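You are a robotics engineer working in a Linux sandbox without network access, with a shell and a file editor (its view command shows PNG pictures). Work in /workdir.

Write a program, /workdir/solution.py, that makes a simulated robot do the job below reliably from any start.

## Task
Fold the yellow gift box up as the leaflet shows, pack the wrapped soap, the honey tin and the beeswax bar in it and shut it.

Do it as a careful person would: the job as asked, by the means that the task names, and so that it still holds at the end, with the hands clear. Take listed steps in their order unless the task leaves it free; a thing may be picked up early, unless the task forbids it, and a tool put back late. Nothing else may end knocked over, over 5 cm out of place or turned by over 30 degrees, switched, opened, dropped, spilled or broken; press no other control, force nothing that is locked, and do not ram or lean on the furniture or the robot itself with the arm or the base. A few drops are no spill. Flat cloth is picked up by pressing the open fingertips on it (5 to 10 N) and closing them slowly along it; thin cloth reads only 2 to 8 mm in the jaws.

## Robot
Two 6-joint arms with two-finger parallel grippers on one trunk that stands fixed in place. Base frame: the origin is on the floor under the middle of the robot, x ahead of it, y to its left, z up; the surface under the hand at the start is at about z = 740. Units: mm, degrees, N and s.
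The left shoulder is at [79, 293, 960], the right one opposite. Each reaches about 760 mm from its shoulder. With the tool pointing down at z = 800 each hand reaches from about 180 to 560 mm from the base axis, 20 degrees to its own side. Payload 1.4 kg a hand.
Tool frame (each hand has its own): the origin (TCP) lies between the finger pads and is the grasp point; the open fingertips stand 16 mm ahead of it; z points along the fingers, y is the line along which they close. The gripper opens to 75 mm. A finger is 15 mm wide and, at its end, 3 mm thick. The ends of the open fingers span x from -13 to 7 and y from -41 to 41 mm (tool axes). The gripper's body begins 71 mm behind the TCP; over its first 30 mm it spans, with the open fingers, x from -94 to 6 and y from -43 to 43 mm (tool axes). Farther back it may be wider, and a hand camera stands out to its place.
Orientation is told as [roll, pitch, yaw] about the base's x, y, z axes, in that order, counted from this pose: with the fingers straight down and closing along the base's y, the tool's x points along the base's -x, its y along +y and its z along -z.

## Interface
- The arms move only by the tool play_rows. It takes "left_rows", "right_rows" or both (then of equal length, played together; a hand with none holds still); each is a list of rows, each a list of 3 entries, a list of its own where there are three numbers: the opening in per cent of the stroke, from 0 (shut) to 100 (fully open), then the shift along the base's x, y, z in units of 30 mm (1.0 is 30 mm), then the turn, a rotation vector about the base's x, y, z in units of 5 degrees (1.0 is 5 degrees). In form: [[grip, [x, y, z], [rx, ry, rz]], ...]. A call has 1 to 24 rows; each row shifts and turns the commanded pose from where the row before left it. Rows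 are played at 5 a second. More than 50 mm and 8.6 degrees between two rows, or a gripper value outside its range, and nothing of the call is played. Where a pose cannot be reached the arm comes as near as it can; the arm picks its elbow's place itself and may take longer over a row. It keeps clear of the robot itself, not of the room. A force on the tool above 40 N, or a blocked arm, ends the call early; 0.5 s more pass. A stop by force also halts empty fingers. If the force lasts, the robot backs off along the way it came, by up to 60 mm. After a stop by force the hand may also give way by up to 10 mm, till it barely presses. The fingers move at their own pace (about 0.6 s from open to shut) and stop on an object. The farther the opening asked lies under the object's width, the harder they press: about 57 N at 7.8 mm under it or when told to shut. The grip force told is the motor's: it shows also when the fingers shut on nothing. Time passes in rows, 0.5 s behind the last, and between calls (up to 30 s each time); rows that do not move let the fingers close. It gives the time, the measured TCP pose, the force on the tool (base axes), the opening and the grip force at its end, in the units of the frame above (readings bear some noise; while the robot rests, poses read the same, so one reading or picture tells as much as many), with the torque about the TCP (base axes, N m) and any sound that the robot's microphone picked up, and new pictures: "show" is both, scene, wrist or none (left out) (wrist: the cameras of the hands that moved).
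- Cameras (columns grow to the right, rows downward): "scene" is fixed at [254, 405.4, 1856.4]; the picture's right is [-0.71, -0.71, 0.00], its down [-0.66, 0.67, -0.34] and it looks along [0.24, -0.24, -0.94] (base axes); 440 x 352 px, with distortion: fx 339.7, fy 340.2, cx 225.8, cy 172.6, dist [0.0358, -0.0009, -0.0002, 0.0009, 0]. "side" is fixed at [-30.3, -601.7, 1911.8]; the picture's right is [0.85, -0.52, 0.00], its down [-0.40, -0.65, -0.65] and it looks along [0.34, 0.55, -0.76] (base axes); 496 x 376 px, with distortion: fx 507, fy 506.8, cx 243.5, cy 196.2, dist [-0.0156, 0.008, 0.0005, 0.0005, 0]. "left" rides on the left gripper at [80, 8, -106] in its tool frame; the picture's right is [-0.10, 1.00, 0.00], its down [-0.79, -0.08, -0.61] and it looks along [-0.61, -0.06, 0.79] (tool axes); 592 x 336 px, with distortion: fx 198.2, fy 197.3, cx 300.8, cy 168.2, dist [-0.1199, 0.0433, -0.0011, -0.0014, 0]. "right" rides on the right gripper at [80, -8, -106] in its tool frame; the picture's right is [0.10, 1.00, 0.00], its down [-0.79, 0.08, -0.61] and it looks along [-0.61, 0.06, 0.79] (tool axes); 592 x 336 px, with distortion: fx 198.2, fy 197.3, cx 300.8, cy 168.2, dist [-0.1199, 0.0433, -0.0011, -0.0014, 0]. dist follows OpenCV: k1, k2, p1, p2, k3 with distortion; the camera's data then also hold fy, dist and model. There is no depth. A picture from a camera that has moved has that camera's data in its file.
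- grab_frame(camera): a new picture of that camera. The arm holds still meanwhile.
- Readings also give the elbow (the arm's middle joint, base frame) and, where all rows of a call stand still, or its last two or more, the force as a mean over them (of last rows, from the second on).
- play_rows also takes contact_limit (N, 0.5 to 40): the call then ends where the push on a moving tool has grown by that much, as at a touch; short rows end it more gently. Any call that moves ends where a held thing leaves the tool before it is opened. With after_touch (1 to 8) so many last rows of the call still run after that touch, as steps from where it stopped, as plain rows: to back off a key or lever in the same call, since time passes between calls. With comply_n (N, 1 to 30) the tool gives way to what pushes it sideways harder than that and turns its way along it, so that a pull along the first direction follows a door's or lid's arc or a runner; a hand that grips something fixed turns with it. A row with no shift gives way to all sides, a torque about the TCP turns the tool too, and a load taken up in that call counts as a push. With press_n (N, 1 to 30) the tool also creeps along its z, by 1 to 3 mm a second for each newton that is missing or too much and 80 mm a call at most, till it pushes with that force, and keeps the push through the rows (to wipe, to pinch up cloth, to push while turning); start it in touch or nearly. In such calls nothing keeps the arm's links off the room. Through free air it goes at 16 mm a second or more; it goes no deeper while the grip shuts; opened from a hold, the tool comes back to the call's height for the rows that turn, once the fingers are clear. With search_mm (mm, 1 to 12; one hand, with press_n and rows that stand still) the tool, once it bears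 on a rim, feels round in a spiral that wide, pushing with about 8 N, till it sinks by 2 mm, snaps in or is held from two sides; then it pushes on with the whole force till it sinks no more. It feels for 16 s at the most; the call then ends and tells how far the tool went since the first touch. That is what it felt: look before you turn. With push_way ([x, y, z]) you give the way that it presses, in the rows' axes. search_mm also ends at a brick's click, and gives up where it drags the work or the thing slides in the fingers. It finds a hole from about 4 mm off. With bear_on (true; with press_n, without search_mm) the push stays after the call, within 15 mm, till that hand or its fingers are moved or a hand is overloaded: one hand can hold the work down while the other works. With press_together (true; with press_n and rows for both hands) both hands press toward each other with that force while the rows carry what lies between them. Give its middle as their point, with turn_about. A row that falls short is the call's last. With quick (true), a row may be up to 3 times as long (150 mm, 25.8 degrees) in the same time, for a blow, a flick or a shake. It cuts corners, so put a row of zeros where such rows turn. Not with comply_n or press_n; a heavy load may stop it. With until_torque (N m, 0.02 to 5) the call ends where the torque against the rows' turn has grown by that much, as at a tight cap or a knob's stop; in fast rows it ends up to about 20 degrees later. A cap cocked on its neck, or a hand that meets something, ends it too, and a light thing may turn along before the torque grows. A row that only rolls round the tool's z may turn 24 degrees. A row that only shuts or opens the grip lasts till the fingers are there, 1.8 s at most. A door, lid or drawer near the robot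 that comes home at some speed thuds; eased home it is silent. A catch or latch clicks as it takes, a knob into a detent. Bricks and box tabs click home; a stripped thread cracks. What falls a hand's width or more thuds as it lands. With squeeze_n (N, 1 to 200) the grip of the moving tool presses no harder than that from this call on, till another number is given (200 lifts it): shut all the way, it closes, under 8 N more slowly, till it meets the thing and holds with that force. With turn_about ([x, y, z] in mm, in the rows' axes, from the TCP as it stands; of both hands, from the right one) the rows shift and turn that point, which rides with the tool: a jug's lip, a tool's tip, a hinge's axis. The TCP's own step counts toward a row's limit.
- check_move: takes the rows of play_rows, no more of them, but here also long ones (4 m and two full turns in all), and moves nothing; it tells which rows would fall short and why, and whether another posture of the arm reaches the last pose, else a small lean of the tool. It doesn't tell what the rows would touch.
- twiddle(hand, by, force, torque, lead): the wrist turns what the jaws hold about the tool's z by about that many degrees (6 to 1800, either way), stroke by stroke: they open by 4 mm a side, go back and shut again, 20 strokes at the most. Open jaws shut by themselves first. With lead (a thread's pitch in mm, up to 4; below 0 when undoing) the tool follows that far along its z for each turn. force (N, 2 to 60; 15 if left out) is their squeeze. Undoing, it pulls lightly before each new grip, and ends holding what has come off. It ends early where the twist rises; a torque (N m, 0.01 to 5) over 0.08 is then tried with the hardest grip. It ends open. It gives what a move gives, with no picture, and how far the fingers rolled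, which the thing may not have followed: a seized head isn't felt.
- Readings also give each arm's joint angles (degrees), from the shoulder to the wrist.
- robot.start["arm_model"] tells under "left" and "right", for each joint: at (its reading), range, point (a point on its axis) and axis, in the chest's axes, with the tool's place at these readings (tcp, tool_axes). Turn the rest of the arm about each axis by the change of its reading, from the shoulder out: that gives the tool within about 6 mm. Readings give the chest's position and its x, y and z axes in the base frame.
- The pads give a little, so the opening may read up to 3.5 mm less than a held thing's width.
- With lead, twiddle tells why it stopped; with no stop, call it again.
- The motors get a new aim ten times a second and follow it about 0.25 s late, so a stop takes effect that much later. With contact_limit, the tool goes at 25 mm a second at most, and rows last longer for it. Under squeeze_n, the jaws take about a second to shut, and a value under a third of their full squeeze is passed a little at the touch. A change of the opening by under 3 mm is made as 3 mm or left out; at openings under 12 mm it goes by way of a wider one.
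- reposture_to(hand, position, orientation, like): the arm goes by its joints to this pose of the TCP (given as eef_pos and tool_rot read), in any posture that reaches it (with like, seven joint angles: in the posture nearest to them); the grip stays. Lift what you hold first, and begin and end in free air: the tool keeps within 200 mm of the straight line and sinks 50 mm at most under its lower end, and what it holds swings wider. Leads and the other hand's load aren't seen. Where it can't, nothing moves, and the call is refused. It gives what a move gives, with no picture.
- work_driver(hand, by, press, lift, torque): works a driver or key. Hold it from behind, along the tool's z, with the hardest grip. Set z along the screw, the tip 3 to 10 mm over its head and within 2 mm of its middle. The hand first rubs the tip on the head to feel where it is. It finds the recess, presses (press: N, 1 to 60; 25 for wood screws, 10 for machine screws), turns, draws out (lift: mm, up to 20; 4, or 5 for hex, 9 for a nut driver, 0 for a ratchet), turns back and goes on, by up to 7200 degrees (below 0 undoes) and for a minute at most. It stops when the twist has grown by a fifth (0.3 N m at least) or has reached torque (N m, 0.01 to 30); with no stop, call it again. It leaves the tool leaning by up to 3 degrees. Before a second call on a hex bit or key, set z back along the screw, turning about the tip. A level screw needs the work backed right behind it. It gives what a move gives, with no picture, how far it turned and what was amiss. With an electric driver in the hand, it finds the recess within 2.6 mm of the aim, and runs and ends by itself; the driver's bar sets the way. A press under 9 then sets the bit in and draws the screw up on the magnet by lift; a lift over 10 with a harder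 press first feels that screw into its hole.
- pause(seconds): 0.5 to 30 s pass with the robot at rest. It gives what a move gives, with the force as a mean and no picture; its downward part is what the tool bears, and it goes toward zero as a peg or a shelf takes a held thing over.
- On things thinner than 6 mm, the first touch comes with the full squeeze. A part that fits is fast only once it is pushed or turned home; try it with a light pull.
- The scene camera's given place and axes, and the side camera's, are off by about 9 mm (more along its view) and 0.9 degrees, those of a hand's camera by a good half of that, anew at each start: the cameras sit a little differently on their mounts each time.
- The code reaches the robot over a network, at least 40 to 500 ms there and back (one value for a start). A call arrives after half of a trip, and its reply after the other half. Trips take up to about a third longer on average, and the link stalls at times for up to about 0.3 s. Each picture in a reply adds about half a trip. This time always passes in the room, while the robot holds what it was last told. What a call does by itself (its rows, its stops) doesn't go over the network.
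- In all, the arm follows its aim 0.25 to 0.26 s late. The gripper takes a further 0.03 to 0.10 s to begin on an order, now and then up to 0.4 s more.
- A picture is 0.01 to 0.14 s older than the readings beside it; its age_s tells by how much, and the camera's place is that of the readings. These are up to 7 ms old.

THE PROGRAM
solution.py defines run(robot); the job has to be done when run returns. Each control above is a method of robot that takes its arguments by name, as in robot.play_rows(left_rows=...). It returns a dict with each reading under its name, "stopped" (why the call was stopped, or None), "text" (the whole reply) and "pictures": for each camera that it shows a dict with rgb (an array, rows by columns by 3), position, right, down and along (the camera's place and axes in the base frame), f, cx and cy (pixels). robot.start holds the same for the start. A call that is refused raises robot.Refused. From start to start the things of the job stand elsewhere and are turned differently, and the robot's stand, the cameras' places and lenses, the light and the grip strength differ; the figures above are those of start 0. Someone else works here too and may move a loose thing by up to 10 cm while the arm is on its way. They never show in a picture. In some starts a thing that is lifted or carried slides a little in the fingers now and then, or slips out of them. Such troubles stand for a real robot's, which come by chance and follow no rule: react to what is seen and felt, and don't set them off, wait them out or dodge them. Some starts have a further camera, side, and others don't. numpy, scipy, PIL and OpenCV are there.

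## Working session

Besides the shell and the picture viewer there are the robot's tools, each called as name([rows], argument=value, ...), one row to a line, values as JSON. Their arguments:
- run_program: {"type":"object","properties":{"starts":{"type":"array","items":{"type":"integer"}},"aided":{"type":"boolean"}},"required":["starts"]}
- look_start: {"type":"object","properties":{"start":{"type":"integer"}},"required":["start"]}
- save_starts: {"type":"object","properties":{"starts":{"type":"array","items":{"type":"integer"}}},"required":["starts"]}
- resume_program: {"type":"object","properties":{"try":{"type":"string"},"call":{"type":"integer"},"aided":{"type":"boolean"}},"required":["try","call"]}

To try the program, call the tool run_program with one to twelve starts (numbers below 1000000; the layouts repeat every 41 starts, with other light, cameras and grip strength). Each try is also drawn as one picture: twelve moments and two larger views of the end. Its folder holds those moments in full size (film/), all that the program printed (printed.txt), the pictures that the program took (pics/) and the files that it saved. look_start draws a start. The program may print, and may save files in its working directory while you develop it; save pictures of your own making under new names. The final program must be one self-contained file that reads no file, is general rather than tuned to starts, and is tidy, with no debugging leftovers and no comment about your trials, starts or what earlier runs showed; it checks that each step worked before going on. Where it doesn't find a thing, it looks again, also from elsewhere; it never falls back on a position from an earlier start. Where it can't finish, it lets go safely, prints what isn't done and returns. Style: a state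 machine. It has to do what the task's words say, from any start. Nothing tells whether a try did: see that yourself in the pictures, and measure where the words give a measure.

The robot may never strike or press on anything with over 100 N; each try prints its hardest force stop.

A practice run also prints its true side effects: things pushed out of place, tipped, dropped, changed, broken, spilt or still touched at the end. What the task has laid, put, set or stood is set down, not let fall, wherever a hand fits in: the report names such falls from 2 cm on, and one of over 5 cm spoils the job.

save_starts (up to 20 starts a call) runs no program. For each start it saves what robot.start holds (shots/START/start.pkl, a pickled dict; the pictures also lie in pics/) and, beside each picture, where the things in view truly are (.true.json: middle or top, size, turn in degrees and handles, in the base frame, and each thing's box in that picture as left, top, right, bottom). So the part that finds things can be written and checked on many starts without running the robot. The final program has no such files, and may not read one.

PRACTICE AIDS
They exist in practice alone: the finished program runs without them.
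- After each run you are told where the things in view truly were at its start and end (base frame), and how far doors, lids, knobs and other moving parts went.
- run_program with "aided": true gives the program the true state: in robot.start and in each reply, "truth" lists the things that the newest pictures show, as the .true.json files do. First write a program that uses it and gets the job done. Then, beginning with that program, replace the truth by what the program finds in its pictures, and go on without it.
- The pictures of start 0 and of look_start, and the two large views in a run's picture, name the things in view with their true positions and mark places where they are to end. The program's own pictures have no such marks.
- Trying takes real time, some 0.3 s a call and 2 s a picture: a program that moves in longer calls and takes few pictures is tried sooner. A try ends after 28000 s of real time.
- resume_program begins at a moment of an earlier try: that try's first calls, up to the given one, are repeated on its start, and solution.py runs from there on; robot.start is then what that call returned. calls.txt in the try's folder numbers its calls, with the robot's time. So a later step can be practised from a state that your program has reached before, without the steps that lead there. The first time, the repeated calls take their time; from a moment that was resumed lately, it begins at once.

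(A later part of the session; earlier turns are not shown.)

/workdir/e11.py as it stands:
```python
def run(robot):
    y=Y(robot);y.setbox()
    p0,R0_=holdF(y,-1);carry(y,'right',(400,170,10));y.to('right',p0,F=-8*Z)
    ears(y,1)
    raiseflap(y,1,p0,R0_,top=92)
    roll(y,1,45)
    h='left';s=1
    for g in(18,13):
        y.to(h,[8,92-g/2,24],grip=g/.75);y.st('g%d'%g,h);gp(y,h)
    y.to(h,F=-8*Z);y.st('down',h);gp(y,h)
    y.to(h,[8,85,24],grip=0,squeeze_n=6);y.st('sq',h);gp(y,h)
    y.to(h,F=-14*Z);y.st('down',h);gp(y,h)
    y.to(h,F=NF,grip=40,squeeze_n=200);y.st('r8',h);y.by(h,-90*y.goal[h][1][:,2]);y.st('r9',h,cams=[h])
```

```bash
cd /workdir; ls; wc -l x*.py e11.py
```

```text
b.sh
cal1.pkl
cal1.py
cal2.pkl
cal2.py
cal3.py
dump0.py
e1.py
e10.py
e11.py
e12.py
e2.py
e3.py
e4.py
e5.py
e6.py
e7.py
e8.py
e9.py
fing.pkl
fing.py
geo0.py
handview.py
kin.py
lay.py
leaf.py
mont.py
o1.py
o2.py
outl.py
outl2.py
pics
reach.py
runs
shots
solution.py
start0
stiff.py
tri.py
v
xbox.py
xcal.py
xlib.py
xlib2.py
xops.py
   67 xbox.py
   21 xcal.py
   70 xlib.py
   94 xlib2.py
   84 xops.py
   13 e11.py
  349 total
```

```bash
cd /workdir; cat xlib.py xcal.py xlib2.py
```

```text
import numpy as np, cv2, pickle, math
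from scipy.spatial.transform import Rotation as Rot
np.set_printoptions(precision=1,suppress=True,linewidth=200)
R0=np.diag([-1.,1,-1])
def rpy2R(r): return Rot.from_euler('xyz',r,degrees=True).as_matrix()@R0
def R2rpy(R): return Rot.from_matrix(R@R0).as_euler('xyz',degrees=True)
def rv(v): return Rot.from_rotvec(v,degrees=True).as_matrix()
def logR(R): return Rot.from_matrix(R).as_rotvec(degrees=True)
class X:
    def __init__(s,robot):
        s.r=robot; s.last=robot.start; s.cmd={}; s.grip={}; s.n=0
        for h in('left','right'):
            s.cmd[h]=s.meas(h); s.grip[h]=min(100,s.last[h+'_finger_gap']/.75)
    def meas(s,h): return np.array(s.last[h+'_eef_pos'],float), rpy2R(s.last[h+'_tool_rot'])
    def show(s,tag=''):
        for h in('left','right'):
            p,R=s.meas(h)
            print(tag,'t',s.last['t'],h,'pos',p,'rot',R2rpy(R),'err',p-s.cmd[h][0],logR(R@s.cmd[h][1].T),'F',s.last[h+'_wrist_force'],'gap',s.last[h+'_finger_gap'],s.last['stopped'] or '')
    def go(s,left=None,right=None,step=30,rstep=7,n=None,**kw):
        T={h:t for h,t in(('left',left),('right',right)) if t is not None}
        N=1
        D={}
        for h,t in T.items():
            p=s.cmd[h][0] if t[0] is None else np.array(t[0],float)
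            R=s.cmd[h][1] if t[1] is None else (np.array(t[1]) if np.ndim(t[1])==2 else rpy2R(t[1]))
            if len(t)>2: s.grip[h]=t[2]
            D[h]=(p-s.cmd[h][0],logR(R@s.cmd[h][1].T)); s.cmd[h]=(p,R)
            N=max(N,math.ceil(np.linalg.norm(D[h][0])/step),math.ceil(np.linalg.norm(D[h][1])/rstep))
        N=n or N
        left=N
        while left>0:
            k=min(24,left); left-=k
            a={h+'_rows':[[float(s.grip[h]),(D[h][0]/N/30).tolist(),(D[h][1]/N/5).tolist()]]*k for h in T}
            s.last=s.r.play_rows(**a,**kw)
            if s.last['stopped']: print('STOP',s.last['text']); break
        return s.last
    def pic(s,cam,name):
        r=s.r.grab_frame(camera=cam); p=r['pictures'][cam]
        pickle.dump((p,{k:v for k,v in s.last.items() if k!='pictures'},r.get('truth')),open(name+'.pkl','wb'))
        return p
def ik(h,p,R):
    """joint angles (6) and margin (deg; <0 unreachable)"""
    sg=1 if h=='left' else -1
    W=np.asarray(p,float)-166.5*R[:,2]-44*R[:,0]-[60,300*sg,960]
    az=math.atan2(W[1],W[0]); u=np.array([math.cos(az),math.sin(az),0]); n=np.array([-u[1],u[0],0])
    z=R[:,2]; pitch=math.atan2(-z@u,-z[2]); roll=math.asin(np.clip(z@n,-1,1))
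    d=-math.sin(pitch)*u-math.cos(pitch)*np.array([0,0,1.]); J=W-73.8*d
    r,zz=J@u-20,J[2]; L=math.hypot(r,zz); L1,L2=264,252.2
    c=(L1*L1+L*L-L2*L2)/(2*L1*L)
    over=L-(L1+L2)
    a=math.acos(np.clip(c,-1,1)); q2=math.atan2(r,zz)-a
    e=np.array([r-L1*math.sin(q2),zz-L1*math.cos(q2)])
    q3=math.degrees(math.atan2(e[0],e[1])-q2)+13.76; q2=math.degrees(q2)
    q4=math.degrees(pitch)+180-q2-q3
    x0=-math.cos(pitch)*u+math.sin(pitch)*np.array([0,0,1.])
    q6=-math.degrees(math.atan2(np.cross(x0,R[:,0])@z,x0@R[:,0]))
    q=np.array([-sg*math.degrees(az),q2,q3,q4,90+sg*math.degrees(roll),sg*q6])
    lo=np.array([-148,-88,25,-88,2,-118]);hi=np.array([173,118,175,88,178,118])
    return q,min((q-lo).min(),(hi-q).min(),-over if over>0 else 99)
def cam_model(p):
    K=np.array([[p['f'],0,p['cx']],[0,p['fy'],p['cy']],[0,0,1]]); Rc=np.array([p['right'],p['down'],p['along']])
    U,_,V=np.linalg.svd(Rc); return K,np.array(p['dist']),U@V,np.array(p['position'])
def proj(P,K,D,Rc,C):
    Q=(np.atleast_2d(P)-C)@Rc.T; x=Q[:,:2]/Q[:,2:]; r2=(x**2).sum(1,keepdims=True)
    xd=x*(1+D[0]*r2+D[1]*r2**2)+np.c_[2*D[2]*x[:,0]*x[:,1]+D[3]*(r2[:,0]+2*x[:,0]**2),D[2]*(r2[:,0]+2*x[:,1]**2)+2*D[3]*x[:,0]*x[:,1]]
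    return xd*[K[0,0],K[1,1]]+K[:2,2]
def rays(uv,K,D,Rc):
    x=cv2.undistortPointsIter(np.float64(uv).reshape(-1,1,2),K,D,None,None,(3,50,1e-9)).reshape(-1,2)
    d=np.c_[x,np.ones(len(x))]@Rc
    return d/np.linalg.norm(d,axis=1,keepdims=True)
CAL={'dq': [[-0.861, -0.76, 0.914, 1.7, 1.948, -1.921], [-0.372, -0.579, 0.824, 1.901, 0.885, -5.936], [0.153, -0.94, 0.468, 3.739, -1.391, 3.831], [-1.064, -0.597, 1.24, 1.083, 3.566, -1.008], [-0.601, -0.158, 0.967, 0.849, 1.524, 0.794], [-0.176, -0.237, -0.127, 0.51, 1.0, -1.081]], 'base': [[9.979, -1.789, -4.519], [4.894, -0.186, -12.031], [14.737, 5.74, -6.011], [4.93, -2.209, -5.837], [6.765, -0.606, -2.82], [2.674, -0.427, -4.249]], 'tilt': [[-0.201, -1.373], [0.825, -2.353], [0.016, -0.623], [0.362, -1.548], [-0.057, -1.656], [0.392, -1.138]], 'sag': [[0.0, 0.089, 0.042, 1.018, 1.911, 0.0], [0.0, 0.113, 0.002, 0.335, 2.069, 0.0], [0.0, 0.085, -0.041, 0.899, 0.731, 0.0], [0.0, 0.103, -0.005, 0.205, 1.146, 0.0], [0.0, 0.086, 0.018, 0.759, 1.654, 0.0], [0.0, 0.055, 0.187, 0.193, 1.521, 0.0]]}
def chain(h,q):
    sg=1 if h=='left' else -1
    Rz=rv([0,0,-sg*q[0]]);n=Rz[:,1];p0=np.array([60,300*sg,960.]);p1=p0+Rz@[20,0,0]
    p2=p1+Rz@rv([0,q[1],0])@[0,0,264];p3=p2+Rz@rv([0,q[1]+q[2]-13.76,0])@[0,0,252.2]
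    R=Rz@rv([0,q[1]+q[2]+q[3]-180,0]);p4=p3+R@[0,0,-73.8];a5=R[:,0];R=R@rv([sg*(q[4]-90),0,0])
    return np.array([p0,p1,p2,p3,p4,p4]),np.array([[0,0,1.],n,n,n,a5,R[:,2]]),R
def grav(h,q):
    P,A,R=chain(h,q)
    ms=[(1.47,(P[1]+P[2])/2,1),(.98,(P[2]+P[3])/2,2),(.47,P[3]*.4+P[4]*.6,3),(.4,P[4],4),(.7,P[4]-70*R[:,2],5)]
    return np.array([sum(np.cross(c-P[j],[0,0,-9.81e-3*m])@A[j] for m,c,k in ms if k>=j) for j in range(6)])
def tilt(az,t,yaw):
    """tool leaning t deg so that the fingers point toward azimuth az"""
    return rv(np.array([math.sin(math.radians(az)),-math.cos(math.radians(az)),0])*t)@rpy2R([0,0,yaw])
def fk(h,q):
    sg=1 if h=='left' else -1
    Rz=rv([0,0,-sg*q[0]]);p=np.array([60,300*sg,960.])+Rz@[20,0,0]
    p=p+Rz@rv([0,q[1],0])@[0,0,264];p=p+Rz@rv([0,q[1]+q[2]-13.76,0])@[0,0,252.2]
    R=Rz@rv([0,q[1]+q[2]+q[3]-180,0]);p=p+R@[0,0,-73.8]
    R=R@rv([sg*(q[4]-90),0,0])@rv([0,0,sg*q[5]])@R0
    return p+R@[44,0,166.5],R
def true_of(h,P,R,st=0):
    g=2*st+(h=='right');q=ik(h,P,R)[0];Pj,A,_=chain(h,q);dq=np.array(CAL['dq'][g])+np.array(CAL['sag'][g])*grav(h,q)
    for j in range(5,-1,-1): r=rv(A[j]*dq[j]);R=r@R;P=Pj[j]+r@(P-Pj[j])
    r=rv([*CAL['tilt'][g],0]);return Pj[0]+r@(P-Pj[0])+CAL['base'][g],r@R
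def read_of(h,P,R):
    p,r=P,R
    for i in range(4): a,b=true_of(h,p,r);p=p+P-a;r=R@b.T@r
    return p,r
SH={'front wall':'F','back wall':'B','right outer wall':'RO','left outer wall':'LO','right wall top':'RT','left wall top':'LT','right inner wall':'RI','left inner wall':'LI','right front ear':'RFe','left front ear':'LFe','right back ear':'RBe','left back ear':'LBe','lid':'Lid','tuck flap':'Tk','right lid wing':'RW','left lid wing':'LW'}

KP=np.array([80,80,80,12,10,10.])
def jac(h,q,pt):
    P,A,_=chain(h,q);sg=1 if h=='left' else -1;A=A*np.array([-sg,1,1,1,sg,sg])[:,None]
    return np.cross(A,pt-P).T/1000
class Y(X):
    """works in the box frame with the fingertip as the point; goal=(p,R,F)"""
    def __init__(s,robot,box=(371,201,-10)):
        X.__init__(s,robot)
        s.S={}
        old=[v for k,v in STATES.items() if abs(k-robot.start['t'])<.05]
        if old: s.__dict__.update(old[0]);s.k=0;print('restored');return
        if robot.start['t']>0:
            for h in s.cmd: s.last=robot.reposture_to(hand=h,position=list(robot.start[h+'_eef_pos']),orientation=list(robot.start[h+'_tool_rot']))
            s.last['truth']=s.last.get('truth') or robot.start['truth']
        s.tip={h:np.array([0,0,16.]) for h in s.cmd};s.k=0;s.setbox(box);s.off={h:np.zeros(6) for h in s.cmd}
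    def setbox(s,box=None):
        if box is None:
            th={t['name'][16:]:t for t in s.last['truth'] if t['name'].startswith('yellow')};b=th[''];box=(*b['centre'][:2],b['yaw']+90)
        old=(s.c,s.Rb) if hasattr(s,'goal') else None
        s.c=np.array([box[0],box[1],740.]);s.Rb=rv([0,0,box[2]])
        if old is None: s.goal={h:(*s.where(h),np.zeros(3)) for h in s.cmd}
        else: s.goal={h:(s.Rb.T@(old[0]+old[1]@p-s.c),s.Rb.T@old[1]@R,s.Rb.T@old[1]@F) for h,(p,R,F) in s.goal.items()}
    def where(s,h):
        P,R=true_of(h,*s.meas(h));return s.Rb.T@(P+R@s.tip[h]-s.c),s.Rb.T@R
    def force(s,h):
        P,R=s.meas(h);q=ik(h,P,R)[0];J=jac(h,q,P+R@s.tip[h]);e=np.radians(ik(h,*s.cmd[h])[0]-q);w=1/np.array([.25,.6,.4,.05,.05,.04])
        return s.Rb.T@np.linalg.lstsq(J.T*w[:,None],KP*e*w,rcond=None)[0]
    def tq(s,h,p,R,F=np.zeros(3)):
        R=s.Rb@R;pt=s.c+s.Rb@np.array(p,float);q,m=ik(h,*read_of(h,pt-R@s.tip[h],R))
        q=q+np.degrees(jac(h,q,pt).T@(s.Rb@F)/KP)
        if m<0 or ik(h,*fk(h,q))[1]<0: raise RuntimeError('UNREACH %s %s %s'%(h,p,q))
        return q
    def play(s,Q,**kw):
        rows={h:[] for h in Q}
        for h in Q:
            for q,g in Q[h]:
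                P,R=fk(h,q);rows[h].append([float(g),((P-s.cmd[h][0])/30).tolist(),(logR(R@s.cmd[h][1].T)/5).tolist()]);s.cmd[h]=(P,R)
        for i in range(0,len(rows[h]),24):
            s.last=s.r.play_rows(**{h+'_rows':rows[h][i:i+24] for h in Q},**kw)
            t=[l for l in s.last['text'].split('\n') if not l.startswith(('t:','left_','right_','chest','left joints','right joints','truth'))]
            if t: print('TEXT',t)
            if 'now the measured' in s.last['text'] or 'out of reach' in s.last['text']:
                for hh in Q: s.cmd[hh]=s.meas(hh)
                break
    def path(s,step=20,rstep=6,**W):
        """W[h]=list of (p,R,grip,F); None keeps; same length for both hands"""
        kw={k:W.pop(k) for k in list(W) if k not in('left','right')}
        Q={h:[] for h in W}
        for i in range(len(next(iter(W.values())))):
            N=1;T={}
            for h in W:
                w=list(W[h][i])+[None]*4;g=s.goal[h];T[h]=[g[j] if v is None else np.array(v,float) for j,v in enumerate((w[0],w[1],w[3]))]
                if w[2] is not None: s.grip[h]=w[2]
                N=max(N,math.ceil(np.linalg.norm(T[h][0]-g[0])/step),math.ceil(np.linalg.norm(logR(T[h][1]@g[1].T))/rstep),math.ceil(np.linalg.norm(T[h][2]-g[2])/2.5))
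            for k in range(1,N+1):
                for h in W:
                    g=s.goal[h];t=T[h];a=k/N
                    Q[h].append((s.tq(h,g[0]+(t[0]-g[0])*a,rv(logR(t[1]@g[1].T)*a)@g[1],g[2]+(t[2]-g[2])*a)+s.off[h],s.grip[h]))
            s.goal.update(T)
        s.play(Q,**kw)
    def to(s,h,p=None,R=None,grip=None,F=None,settle=0,**kw):
        s.path(**{h:[(p,R,grip,F)]},**kw)
        for i in range(settle):
            if np.linalg.norm(s.goal[h][0]-s.where(h)[0])<.9: break
            s.off[h]=s.off[h]+.8*(s.tq(h,*s.goal[h][:2])-ik(h,*s.meas(h))[0]);s.path(**{h:[()]})
    def by(s,h,d,**kw): s.to(h,s.goal[h][0]+d,**kw)
    def jto(s,h,p,R=None):
        s.off[h]=np.zeros(6);q1=s.tq(h,p,R) if R is not None else np.array(p,float)
        q0=ik(h,*s.cmd[h])[0];n=max(2,int(abs(q1-q0).max()/3.5)+1)
        s.play({h:[(q0+(q1-q0)*i/n,s.grip[h]) for i in range(1,n+1)]})
        s.goal[h]=(np.array(p,float),R,np.zeros(3)) if R is not None else (*s.where(h),np.zeros(3))
    def st(s,tag,h='left',cams=()):
        s.S[s.last['t']]=pickle.loads(pickle.dumps({k:getattr(s,k) for k in('cmd','grip','off','goal','tip','c','Rb')}));pickle.dump(s.S,open('states.pkl','wb'));tag='%.1f_%s'%(s.last['t'],tag)
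        tr=s.last.get('truth') or []
        for c in cams:
            r=s.r.grab_frame(camera=c);tr=list(tr)+r['truth'];pickle.dump((r['pictures'][c],{k:v for k,v in s.last.items() if k!='pictures'},r['truth']),open('p%02d_%s_%s.pkl'%(s.k,tag,c),'wb'))
        s.k+=bool(cams)
        a={SH[t['name'][16:]]:round(t['now'],1) for t in tr if 'now' in t and t['name'][16:] in SH}
        b=[t for t in tr if t['name']=='yellow gift box']
        print(tag,h[0],s.where(h)[0],'goal',s.goal[h][0],'F',s.force(h),' '.join('%s=%.1f'%kv for kv in sorted(a.items()) if abs(kv[1])>.3), (*map(int,b[-1]['centre']),int(b[-1]['yaw']+90),b[-1]['tilt']) if b else '')
def retip(y,h,tip):
    p,R,F=y.goal[h];tip=np.array(tip,float);y.goal[h]=(p+R@(tip-y.tip[h]),R,F);y.tip[h]=tip
def ang(y,n): return [t for t in y.last['truth'] if t['name']=='yellow gift box '+n][0]['now']
def gp(y,h='left'): print('   gap',y.last[h+'_finger_gap'],'gf',y.last[h+'_gripper_force'],'rpy',R2rpy(y.where(h)[1]),'M',y.last[h+'_moment'],'Fr',y.last[h+'_wrist_force'])
```

```bash
cd /workdir; cat xbox.py xops.py e11.py b.sh
```

```text
def _pan():
    P={'base':(None,None,None,[(-51.5,-88.3),(51.5,-88.3),(51.5,88.3),(-51.5,88.3)]),
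     'F':('base',(-51.5,0),(-1,0),[(-51.5,-84.9),(-51.5,84.9),(-125,84.9),(-125,10),(-118,7),(-115,0),(-118,-7),(-125,-10),(-125,-84.9)]),
     'B':('base',(51.5,0),(1,0),[(51.5,-84.9),(124.7,-84.9),(124.7,84.9),(51.5,84.9)]),
     'Lid':('B',(124.7,0),(1,0),[(124.7,-77),(224,-77),(224,77),(124.7,77)]),
     'Tk':('Lid',(224,0),(1,0),[(224,-73),(277,-71),(287,-63),(291,-52),(291,52),(287,63),(277,71),(224,73)])}
    for n,s in(('L',1),('R',-1)):
        m=lambda pts,a=1:[(a*x,s*y) for x,y in pts]
        ear=[(53.5,84.9),(53.5,126),(58,132),(106,132),(121.5,108),(122.5,84.9)]
        P[n+'Fe']=('F',(0,s*84.9),(0,s),m(ear,-1));P[n+'Be']=('B',(0,s*84.9),(0,s),m(ear))
        P[n+'W']=('Lid',(0,s*77),(0,s),m([(127,77),(127,86),(137,111),(153,130),(168,140),(186,141.5),(193,140),(214,80),(215,77)]))
        P[n+'O']=('base',(0,s*88.3),(0,s),m([(-52.5,88.3),(52.5,88.3),(52.5,161.4),(-52.5,161.4)]))
        P[n+'T']=(n+'O',(0,s*161.4),(0,s),m([(-52.5,161.4),(52.5,161.4),(52.5,168.1),(-52.5,168.1)]))
        P[n+'I']=(n+'T',(0,s*168.1),(0,s),m([(-48,168.1),(48,168.1),(46,240),(-46,240)]))
    return P
PAN=_pan()
def frames(a):
    T={}
    for n,(par,pt,d,_) in PAN.items():
        if par is None: T[n]=(np.eye(3),np.array([0,0,1.5]));continue
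        R=rv(np.cross([*d,0],[0,0,1.])*a.get(n,0));p=np.array([*pt,0.]);Rp,tp=T[par];T[n]=(Rp@R,tp+Rp@(p-R@p))
    return T
def onp(a,n,x,y,z=0): R,t=frames(a)[n];return R@[x,y,z]+t
def cloud(h,gap):
    C={};zs=np.arange(16,-56,-6.);th=np.interp(-zs,[-16,13,55],[3,7,24]);xf=np.interp(-zs,[-16,17,50,55],[-8,-22,-47,-60])
    C['fing']=np.array([(x,s*(gap/2+t*k),z) for z,t,f in zip(zs,th,xf) for x in np.linspace(f,7,3) for k in(0,1) for s in(1,-1) if z<0])
    C['tip']=np.array([(x,s*(gap/2+t*k),z) for z,t,f in zip(zs,th,xf) for x in np.linspace(f,7,3) for k in(0,1) for s in(1,-1) if z>=0])
    g=lambda X,Y_,Z:np.array(np.meshgrid(X,Y_,Z)).reshape(3,-1).T
    C['body']=np.r_[g(np.linspace(-94,6,11),np.linspace(-43,43,9),[-71,-85,-100]),g(np.linspace(-94,7,11),np.array([-1,-.5,.5,1])*(gap/2+24),[-60,-68]),
      np.array([(-44+29*math.cos(a),29*math.sin(a),z) for a in np.arange(0,6.2,.5) for z in range(-110,-210,-15)])]
    s=8 if h=='left' else -8
    C['cam']=np.r_[g([66,80,96],s+np.array([-21,0,21]),[-102,-115,-128]),g(np.arange(-10,70,10),[s-6,s+6],[-120])]
    return C
def clear(h,p,R,gap,a,tip=(0,0,16)):
    """least distance of each hand part to each panel (box frame)"""
    T=frames(a);out={}
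    for part,Q in cloud(h,gap).items():
        Q=(Q-tip)@R.T+p;out[part,'table']=Q[:,2].min()
        for n,(Rn,tn) in T.items():
            L=(Q-tn)@Rn;V=np.array(PAN[n][3],float);E=np.roll(V,-1,0)-V;W=L[:,None,:2]-V
            u=np.clip((W*E).sum(2)/(E*E).sum(1),0,1);d=np.linalg.norm(W-u[...,None]*E,axis=2).min(1)
            cr=((W[...,1]>0)!=(np.roll(W[...,1],-1,1)>0))&(W[...,0]<E[:,0]*W[...,1]/np.where(E[:,1]==0,1e-9,E[:,1]))
            d[cr.sum(1)%2==1]=0;out[part,n]=np.hypot(d,L[:,2]).min()-1.5
    return out
def near(o,lim=8,skip=('tip',)): return ' '.join('%s/%s:%d'%(*k,v) for k,v in o.items() if v<lim and k[0] not in skip)
def margin(h,box,p,R,tip=(0,0,16)):
    Rb=rv([0,0,box[2]]);R=Rb@R;q,m=ik(h,np.array([box[0],box[1],740])+Rb@np.array(p,float)-R@np.array(tip,float),R)
    return min(m,*[math.hypot(max(J[0]-140,0),max(J[2]-890,0))-40 for J in chain(h,q)[0][3:5]])
def caps(h,box,p,R,tip=(0,0,16)):
    """arm as spheres (x,y,z,r) in the base frame"""
    Rb=rv([0,0,box[2]]);R=Rb@R;P=np.array([box[0],box[1],740])+Rb@np.array(p,float)-R@np.array(tip,float)
    q=ik(h,P,R)[0];J,A,_=chain(h,q);S=[]
    def seg(a,b,r,n=5): S.extend([*(a+(b-a)*t),r] for t in np.linspace(0,1,n))
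    seg(J[1],J[2],45,7);seg(J[2],J[3],40,7);seg(J[3],J[4],38,3);u=A[4]
    seg(J[4],J[4]+65*u,35,3);seg(P+R@[-44,0,-190],P+R@[-44,0,-100],32,4)
    for yy in(-25,25): seg(P+R@[-76,yy,-82],P+R@[-12,yy,-82],27,3)
    seg(P+R@[0,0,-118],P+R@[80,0,-115],12,4);seg(P+R@[80,-10,-115],P+R@[80,10,-115],22,2);seg(P+R@[0,0,8],P+R@[-18,0,-45],12,3)
    return np.array(S)
def apart(a,b): return (np.linalg.norm(a[:,None,:3]-b[None,:,:3],axis=2)-a[:,None,3]-b[None,:,3]).min()
def lean(vx,vy,yaw):
    """fingers pointing along (tan vx, tan vy, -1)"""
    v=np.tan(np.radians([vx,vy]));return tilt(math.degrees(math.atan2(v[1],v[0])),math.degrees(math.atan(np.hypot(*v))),yaw)
def grasp(a,n,x,y,dx,dy,cam):
    """tool pose pinching panel n with the tips at (x,y), fingers pointing along (dx,dy) in the flat blank; cam=+-1 picks the camera side"""
    R,t=frames(a)[n];z=np.array([dx,dy,0.])/math.hypot(dx,dy);yy=np.array([0,0,1.*cam])
    return R@[x,y,0]+t,R@np.c_[np.cross(yy,z),yy,z]
def ud(a): return math.cos(math.radians(a)),math.sin(math.radians(a))
Z=np.array([0,0,1.]);NF=np.zeros(3)
def angles(y): return {SH[t['name'][16:]]:t['now'] for t in y.last['truth'] if 'now' in t and t['name'][16:] in SH}
def wait(y,t): y.last=y.r.pause(seconds=t)
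def park(y,h,g=0):
    y.grip[h]=g;retip(y,h,[0,0,16]);sg=1 if h=='left' else -1
    y.jto(h,y.Rb.T@(np.array([300,330*sg,990])-y.c),y.Rb.T@tilt(0,0,0))
def hold(y,h,p,R,N=14):
    y.grip[h]=0;retip(y,h,[0,0,16]);p=np.array([*p,3.]);up=-R[:,2]
    y.jto(h,p+80*up,R);y.to(h,p+10*Z,settle=2);y.to(h,p);y.to(h,F=-N*Z);y.st('hold',h)
def unhold(y,h):
    y.to(h,F=NF);y.by(h,-80*y.goal[h][1][:,2])
def adopt(y,h):
    y.off[h]=np.zeros(6);y.goal[h]=(*y.where(h),y.goal[h][2])
def crease(y,h,p,d,sg,pit,roll=35,N=15,T=3):
    """p: anchor point, d: unit direction to the free edge, sg: +1 if the anchor is the +y finger"""
    d=np.array([*d,0.]);ax=np.cross(d,Z);yaw=math.degrees(math.atan2(-sg*d[1],-sg*d[0]))-90
    R=rv(ax*-2.2)@rv([0,0,yaw])@tilt(0,pit,0);tx=0 if not pit else 7*np.sign(pit)
    p=np.array([*p,1.5])+39*d;y.grip[h]=100;retip(y,h,[tx,0,16])
    y.jto(h,p-90*R[:,2],R);y.to(h,p+10*Z,settle=2);y.to(h,p);y.to(h,F=-N*Z);y.st('down',h);gp(y,h)
    adopt(y,h);retip(y,h,[tx,31*sg,16]);y.to(h);gp(y,h)
    for i in range(3):
        g=y.last[h+'_finger_gap'];y.path(**{h:[(None,None,76)]},squeeze_n=8);gp(y,h)
        if y.last[h+'_finger_gap']>g-1: break
    retip(y,h,[tx,sg*(y.last[h+'_finger_gap']/2+1.5),16]);R=y.goal[h][1]
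    y.to(h,None,rv(ax*6)@R,rstep=2);y.st('start',h);gp(y,h)
    y.to(h,None,rv(ax*roll)@R,rstep=4);wait(y,T);y.st('rolled',h);gp(y,h)
    y.path(**{h:[(None,None,100)]},squeeze_n=200);y.to(h,F=NF);y.by(h,-50*y.goal[h][1][:,2]);y.to(h,y.goal[h][0]-60*R[:,2],R);y.st('creased',h);retip(y,h,[0,0,16]);y.setbox()
def drag(y,h,to,N=14):
    y.grip[h]=100;y.jto(h,[0,0,60],tilt(0,0,0));y.to(h,[0,0,3]);y.to(h,F=-N*Z)
    d=y.Rb.T@(np.array([*to,740])-y.c);u=d/np.linalg.norm(d)
    y.to(h,F=N*(.45*u-Z));y.st('pull');y.by(h,d,step=10);y.st('dragged');y.to(h,F=-N*Z);y.to(h,F=NF);y.by(h,80*Z);y.st('up',cams=[h]);y.setbox()
def pinchF(y,h,cam=1,yy=30,t=0,r=40,dF=3):
    y.setbox();y.grip[h]=45;retip(y,h,[0,0,16]);F=angles(y).get('F',80)
    p,R=grasp({'F':F+dF},'F',-51.5-r,yy,*ud(t),cam)
    y.jto(h,p-110*R[:,2],R);y.to(h,p-45*R[:,2],settle=2);y.to(h,p);y.to(h,grip=0,squeeze_n=40);y.st('pinched',h);gp(y,h)
    return p,R
def carry(y,h,to):
    g=y.goal[h];y.setbox(to);y.to(h,g[0]+Z,g[1],step=12,rstep=3,settle=2);y.st('carried',h)
def letgo(y,h,d=110,g=45,cams=()):
    y.to(h,F=NF);y.to(h,grip=g,squeeze_n=200);y.by(h,-d*y.goal[h][1][:,2]);y.st('let',h,cams=cams);y.setbox()
def about(p,R,c,v): r=rv(v);return np.array(c)+r@(p-c),r@R
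HS={1:'left',-1:'right'};SN={1:'L',-1:'R'}
def holdF(y,s,t=30,N=6):
    h=HS[s];p,R=pinchF(y,h,s,s*50,-s*t,r=42,dF=1);return p,R
def mix(Ra,Rb,t): return rv(logR(Rb@Ra.T)*min(1,max(0,t)))@Ra
def ear(y,s,w,Ra,Rb,top=135,T=4):
    h=HS[s];a=angles(y);A={w:a.get(w,{'F':80,'B':66}[w])};n=SN[s]+w+'e';x=(51.5+26)*(1 if w=='B' else -1);y.grip[h]=0;retip(y,h,[0,0,16])
    P=lambda e,t=7:onp({**A,n:e},n,x,s*121,-t)
    Fn=lambda e:frames({**A,n:e})[n][0][:,2]*(.4+e/100)
    y.jto(h,P(0,25)-80*Ra[:,2],Ra);y.to(h,P(0,25),settle=1)
    y.path(**{h:[(P(e),mix(Ra,Rb,(e-30)/75),None,Fn(e)) for e in range(0,top+1,15)]});y.st('ear',h);y.to(h,settle=2);wait(y,T);y.st('ear',h)
    y.off[h]*=0;y.path(**{h:[(P(e),None,None,NF) for e in(110,85)]+[(P(80)-70*Rb[:,2],)]});y.st('out',h)
RE=lambda s,a,t:rv([0,0,s*a])@rv([-s*t,0,0])@R0
def ears(y,s):
    ear(y,s,'F',RE(s,20,50),RE(s,25,50));ear(y,s,'B',RE(s,8,56),RE(s,40,56))
def raiseflap(y,s,p0,R0_,top=97,be=25):
    h=HS[s];o=HS[-s];n=SN[s];x0=5
    y.to(o,F=NF);y.to(o,*about(p0,R0_,[0,-88*s,0],[6*s,0,0]));y.st('tilted',o)
    G=lambda O,T:grasp({n+'O':O,n+'T':T,n+'I':T},n+'I',x0,s*200,*ud(-s*(90-be)),-s)
    y.grip[h]=54;retip(y,h,[0,20*s,16]);R=G(10,10)[1];u=R[:,2]*[1,1,0];u/=np.linalg.norm(u);p=np.array([x0,s*205,9])
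    y.jto(h,p-62*u-70*R[:,2],R);y.to(h,p-62*u,settle=2);y.to(h,p);y.st('forked',h)
    y.to(o,p0,R0_);y.to(o,F=-6*Z)
    retip(y,h,[0,0,16]);y.to(h,*G(10,10),grip=0,squeeze_n=40);y.st('pinch',h);gp(y,h)
    y.path(**{h:[G(a,max(0,11-a/6)) for a in(20,35,50,65,80,top)]});y.st('up',h);y.to(h,settle=1);wait(y,4);y.st('up',h)
    y.off[h]*=0;y.path(**{h:[G(a,0) for a in(80,65,55)]});y.to(h,grip=45,squeeze_n=200);y.by(h,-60*y.goal[h][1][:,2]);y.st('raised',h)
def upq(q,dz):
    a,b=np.radians([q[1],q[1]+q[2]-13.76]);r=264*math.sin(a)+252.2*math.sin(b)-.35*dz;z=264*math.cos(a)+252.2*math.cos(b)+dz
    L=min(math.hypot(r,z),510);q2=math.atan2(r,z)-math.acos((264**2+L*L-252.2**2)/(2*264*L));q3=180-math.degrees(math.acos((264**2+252.2**2-L*L)/(2*264*252.2)))+13.76
    q2=math.degrees(q2);return np.array([q[0],q2,q3,min(84,q[1]+q[2]+q[3]-q2-q3),q[4],q[5]])
def rise(y,h,dz=100): y.jto(h,upq(ik(h,*y.cmd[h])[0],dz))
def roll(y,s,O0,be=22,x0=8,sq=30):
    h=HS[s];n=SN[s];gap=62;y.grip[h]=gap/.75;retip(y,h,[0,-s*(gap/2+2),16])
    R=lambda t:rv([-s*t,0,0])@tilt(0,be,0)
    A=lambda O,T:{n+'O':O,n+'T':T,n+'I':T}
    P=lambda O,T,t=4,r=48:onp(A(O,T),n+'I',x0,s*(168.1+r),-t)
    Fn=lambda O,T:frames(A(O,T))[n+'I'][0][:,2]*1.0
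    y.jto(h,P(O0,0,22)-80*R(45)[:,2],R(45));y.to(h,P(O0,0,22),settle=1)
    y.path(**{h:[(P(O,T),R(t),None,Fn(O,T)) for O,T,t in((O0,0,45),(60,4,35),(80,8,15),(87,18,5))]});y.st('r1',h)
    y.path(**{h:[(P(O,T),R(t),None,Fn(O,T)) for O,T,t in((88,28,0),(88,37,0),(88,46,0))]});y.st('r2',h,cams=[h])
    retip(y,h,[0,0,16]);yc=lambda g:[x0,s*(92-g/2)]
    y.to(h,[*yc(gap),55],F=-1*Z);y.st('r3',h)
    y.to(h,[*yc(gap),35]);y.st('r4',h,cams=[h])
    y.to(h,[*yc(40),28],grip=40/.75,F=NF);y.st('r5',h);gp(y,h)
    y.to(h,[*yc(26),24],grip=26/.75);y.st('r6',h);gp(y,h)
def run(robot):
    y=Y(robot);y.setbox()
    p0,R0_=holdF(y,-1);carry(y,'right',(400,170,10));y.to('right',p0,F=-8*Z)
    ears(y,1)
    raiseflap(y,1,p0,R0_,top=92)
    roll(y,1,45)
    h='left';s=1
    for g in(18,13):
        y.to(h,[8,92-g/2,24],grip=g/.75);y.st('g%d'%g,h);gp(y,h)
    y.to(h,F=-8*Z);y.st('down',h);gp(y,h)
    y.to(h,[8,85,24],grip=0,squeeze_n=6);y.st('sq',h);gp(y,h)
    y.to(h,F=-14*Z);y.st('down',h);gp(y,h)
    y.to(h,F=NF,grip=40,squeeze_n=200);y.st('r8',h);y.by(h,-90*y.goal[h][1][:,2]);y.st('r9',h,cams=[h])
#!/bin/bash
# ./b.sh eN.py [run]   (run: embed that run's saved states so that a resume at a st() time needs no resync)
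{ if [ -n "$2" ]; then echo "import base64,pickle;STATES=pickle.loads(base64.b64decode('$(base64 -w0 runs/$2*/states.pkl)'))"; else echo "STATES={}"; fi
cat xlib.py xcal.py xbox.py xlib2.py xops.py $1; } > solution.py
```

```bash
cd /workdir; ls runs; ls runs/026_start0 runs/026_start0/film; tail -40 runs/026_start0/printed.txt | cut -c1-260; ls v
```

```text
003_start0
004_start0
005_start0
006_start0
006_start12
006_start27
007_start0
008_start0
009_start0
010_start0
011_start0
012_start0
013_start0
014_start0
015_start0
016_start0
017_start0
018_start0
019_start0
020_start0
021_start0
022_start0
023_start0
024_start0
025_start0
026_start0
027_start0
runs/026_start0:
calls.txt
film
film.png
p00_r2_left.pkl
p01_r4_left.pkl
p02_r9_left.pkl
p03_end_left.pkl
p03_end_right.pkl
pics
printed.txt
solution.py

runs/026_start0/film:
00_182s.png
01_192s.png
02_203s.png
03_217s.png
04_229s.png
05_243s.png
06_270s.png
07_286s.png
08_304s.png
09_320s.png
10_338s.png
11_350s.png
pinched r [-56.1 -47.9  44.8] goal [-58.1 -50.   43. ] F [ 0.1  0.2 -0.6] B=47.0 F=80.3 LFe=79.4 LI=1.3 LO=41.1 LT=2.2 RBe=-0.7 RFe=-1.3 RT=1.0 (410, 162, 742, 9, 0)
   gap 2.5 gf 34.6 rpy [-10.9 -29.8  95.5] M [0.05, -0.01, -0.02] Fr [-1.3, -1.6, -0.3]
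r1 l [  8.3  70.5 119.1] goal [  8.   67.6 123.4] F [-0.7 -1.2  0.1] F=80.5 LBe=90.0 LFe=90.1 LI=11.2 LO=90.4 LT=14.2 LW=11.1 RBe=-0.7 RFe=-1.3 RT=1.0 (410, 162, 741, 9, 0)
r2 l [ 8.7 42.2 83.3] goal [ 8.  38.2 83.4] F [ 1.3 -1.9 -5. ] B=46.5 F=80.5 LBe=90.5 LFe=92.3 LI=13.2 LO=90.7 LT=72.1 LW=11.1 RFe=-1.3 RT=1.0 (410, 162, 741, 9, 0)
r3 l [10.9 60.7 56.8] goal [ 8. 61. 55.] F [ 0.9 -0.8 -4.4] B=46.5 F=80.6 LBe=90.0 LFe=91.9 LI=36.1 LO=90.3 LT=77.7 LW=11.1 RFe=-1.3 RT=1.0 (410, 162, 741, 9, 0)
r4 l [10.6 59.  36.4] goal [ 8. 61. 35.] F [ 0.7 -0.5 -3.9] B=46.5 F=80.6 LBe=89.2 LFe=90.6 LI=49.2 LO=89.6 LT=79.6 LW=11.1 RFe=-1.3 RT=1.0 (410, 162, 741, 9, 0)
r5 l [12.  70.9 31.2] goal [ 8. 72. 28.] F [ 1.1 -0.9 -4.5] B=46.6 F=80.7 LBe=89.0 LFe=90.8 LI=69.1 LO=89.4 LT=80.6 LW=11.1 RFe=-1.3 RT=1.0 (410, 161, 741, 9, 0)
   gap 37.8 gf 1.3 rpy [  0.2 -22.9   0.1] M [-0.05, 0.02, -0.01] Fr [-0.2, 0.3, 3.3]
r6 l [13.4 79.5 27.5] goal [ 8. 81. 22.] F [ 2.1 -1.3 -7.1] B=46.6 F=80.7 LBe=89.4 LFe=91.5 LI=88.1 LO=89.9 LT=80.1 LW=11.1 RFe=-1.3 RT=1.0 (410, 161, 741, 9, 0)
   gap 20.1 gf 2.6 rpy [  0.4 -23.1  -0.2] M [-0.03, 0.13, 0.04] Fr [1.0, -0.1, 4.4]
r7 l [13.4 84.5 26.8] goal [ 8. 85. 20.] F [ 2.7 -1.5 -8.6] B=46.6 F=80.5 LBe=89.5 LFe=89.5 LI=111.3 LO=90.0 LT=68.8 LW=11.1 RFe=-1.3 RT=1.0 (410, 160, 741, 8, 0)
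   gap 8.7 gf 33.4 rpy [  0.4 -23.1  -0.2] M [0.01, 0.09, 0.0] Fr [-0.8, -1.2, 6.3]
r8 l [11.1 81.7 22.9] goal [ 8. 85. 20.] F [ 2.  -0.6 -5.7] B=46.6 F=80.5 LBe=88.9 LFe=89.3 LI=99.1 LO=89.2 LT=67.5 LW=11.1 RFe=-1.3 RT=1.0 (410, 160, 741, 8, 0)
r9 l [-28.   85.2  99.4] goal [-25.7  85.  103.4] F [-0.  -0.3  0.6] B=47.3 F=80.5 LBe=56.7 LFe=79.4 LI=63.0 LO=48.4 LT=44.4 RBe=-0.7 RFe=-1.3 RT=1.0 (410, 161, 742, 9, 0)
let r [-72.5 -99.9 136. ] goal [ -73.2 -105.   137. ] F [-0.4 -0.8  1.2] B=47.3 F=79.9 LBe=56.4 LFe=79.4 LI=63.0 LO=48.0 LT=44.3 LW=11.1 RFe=-1.3 RT=1.0 (410, 161, 741, 9, 0)
end l [-30.9  85.5  99.5] goal [-28.7  85.5 103.4] F [-0.  -0.2  0.6] B=47.3 F=79.9 LBe=56.4 LFe=79.4 LI=63.0 LO=48.0 LT=44.3 LW=11.1 RFe=-1.3 RT=1.0 (410, 161, 741, 9, 0)
a.png
b.png
blank1.png
blank2.png
leaf.png
leaf2.png
m.png
m0.png
m1.png
m2.png
m3.png
s0_left.png
s0_right.png
s0_scene.png
s0_side.png
```

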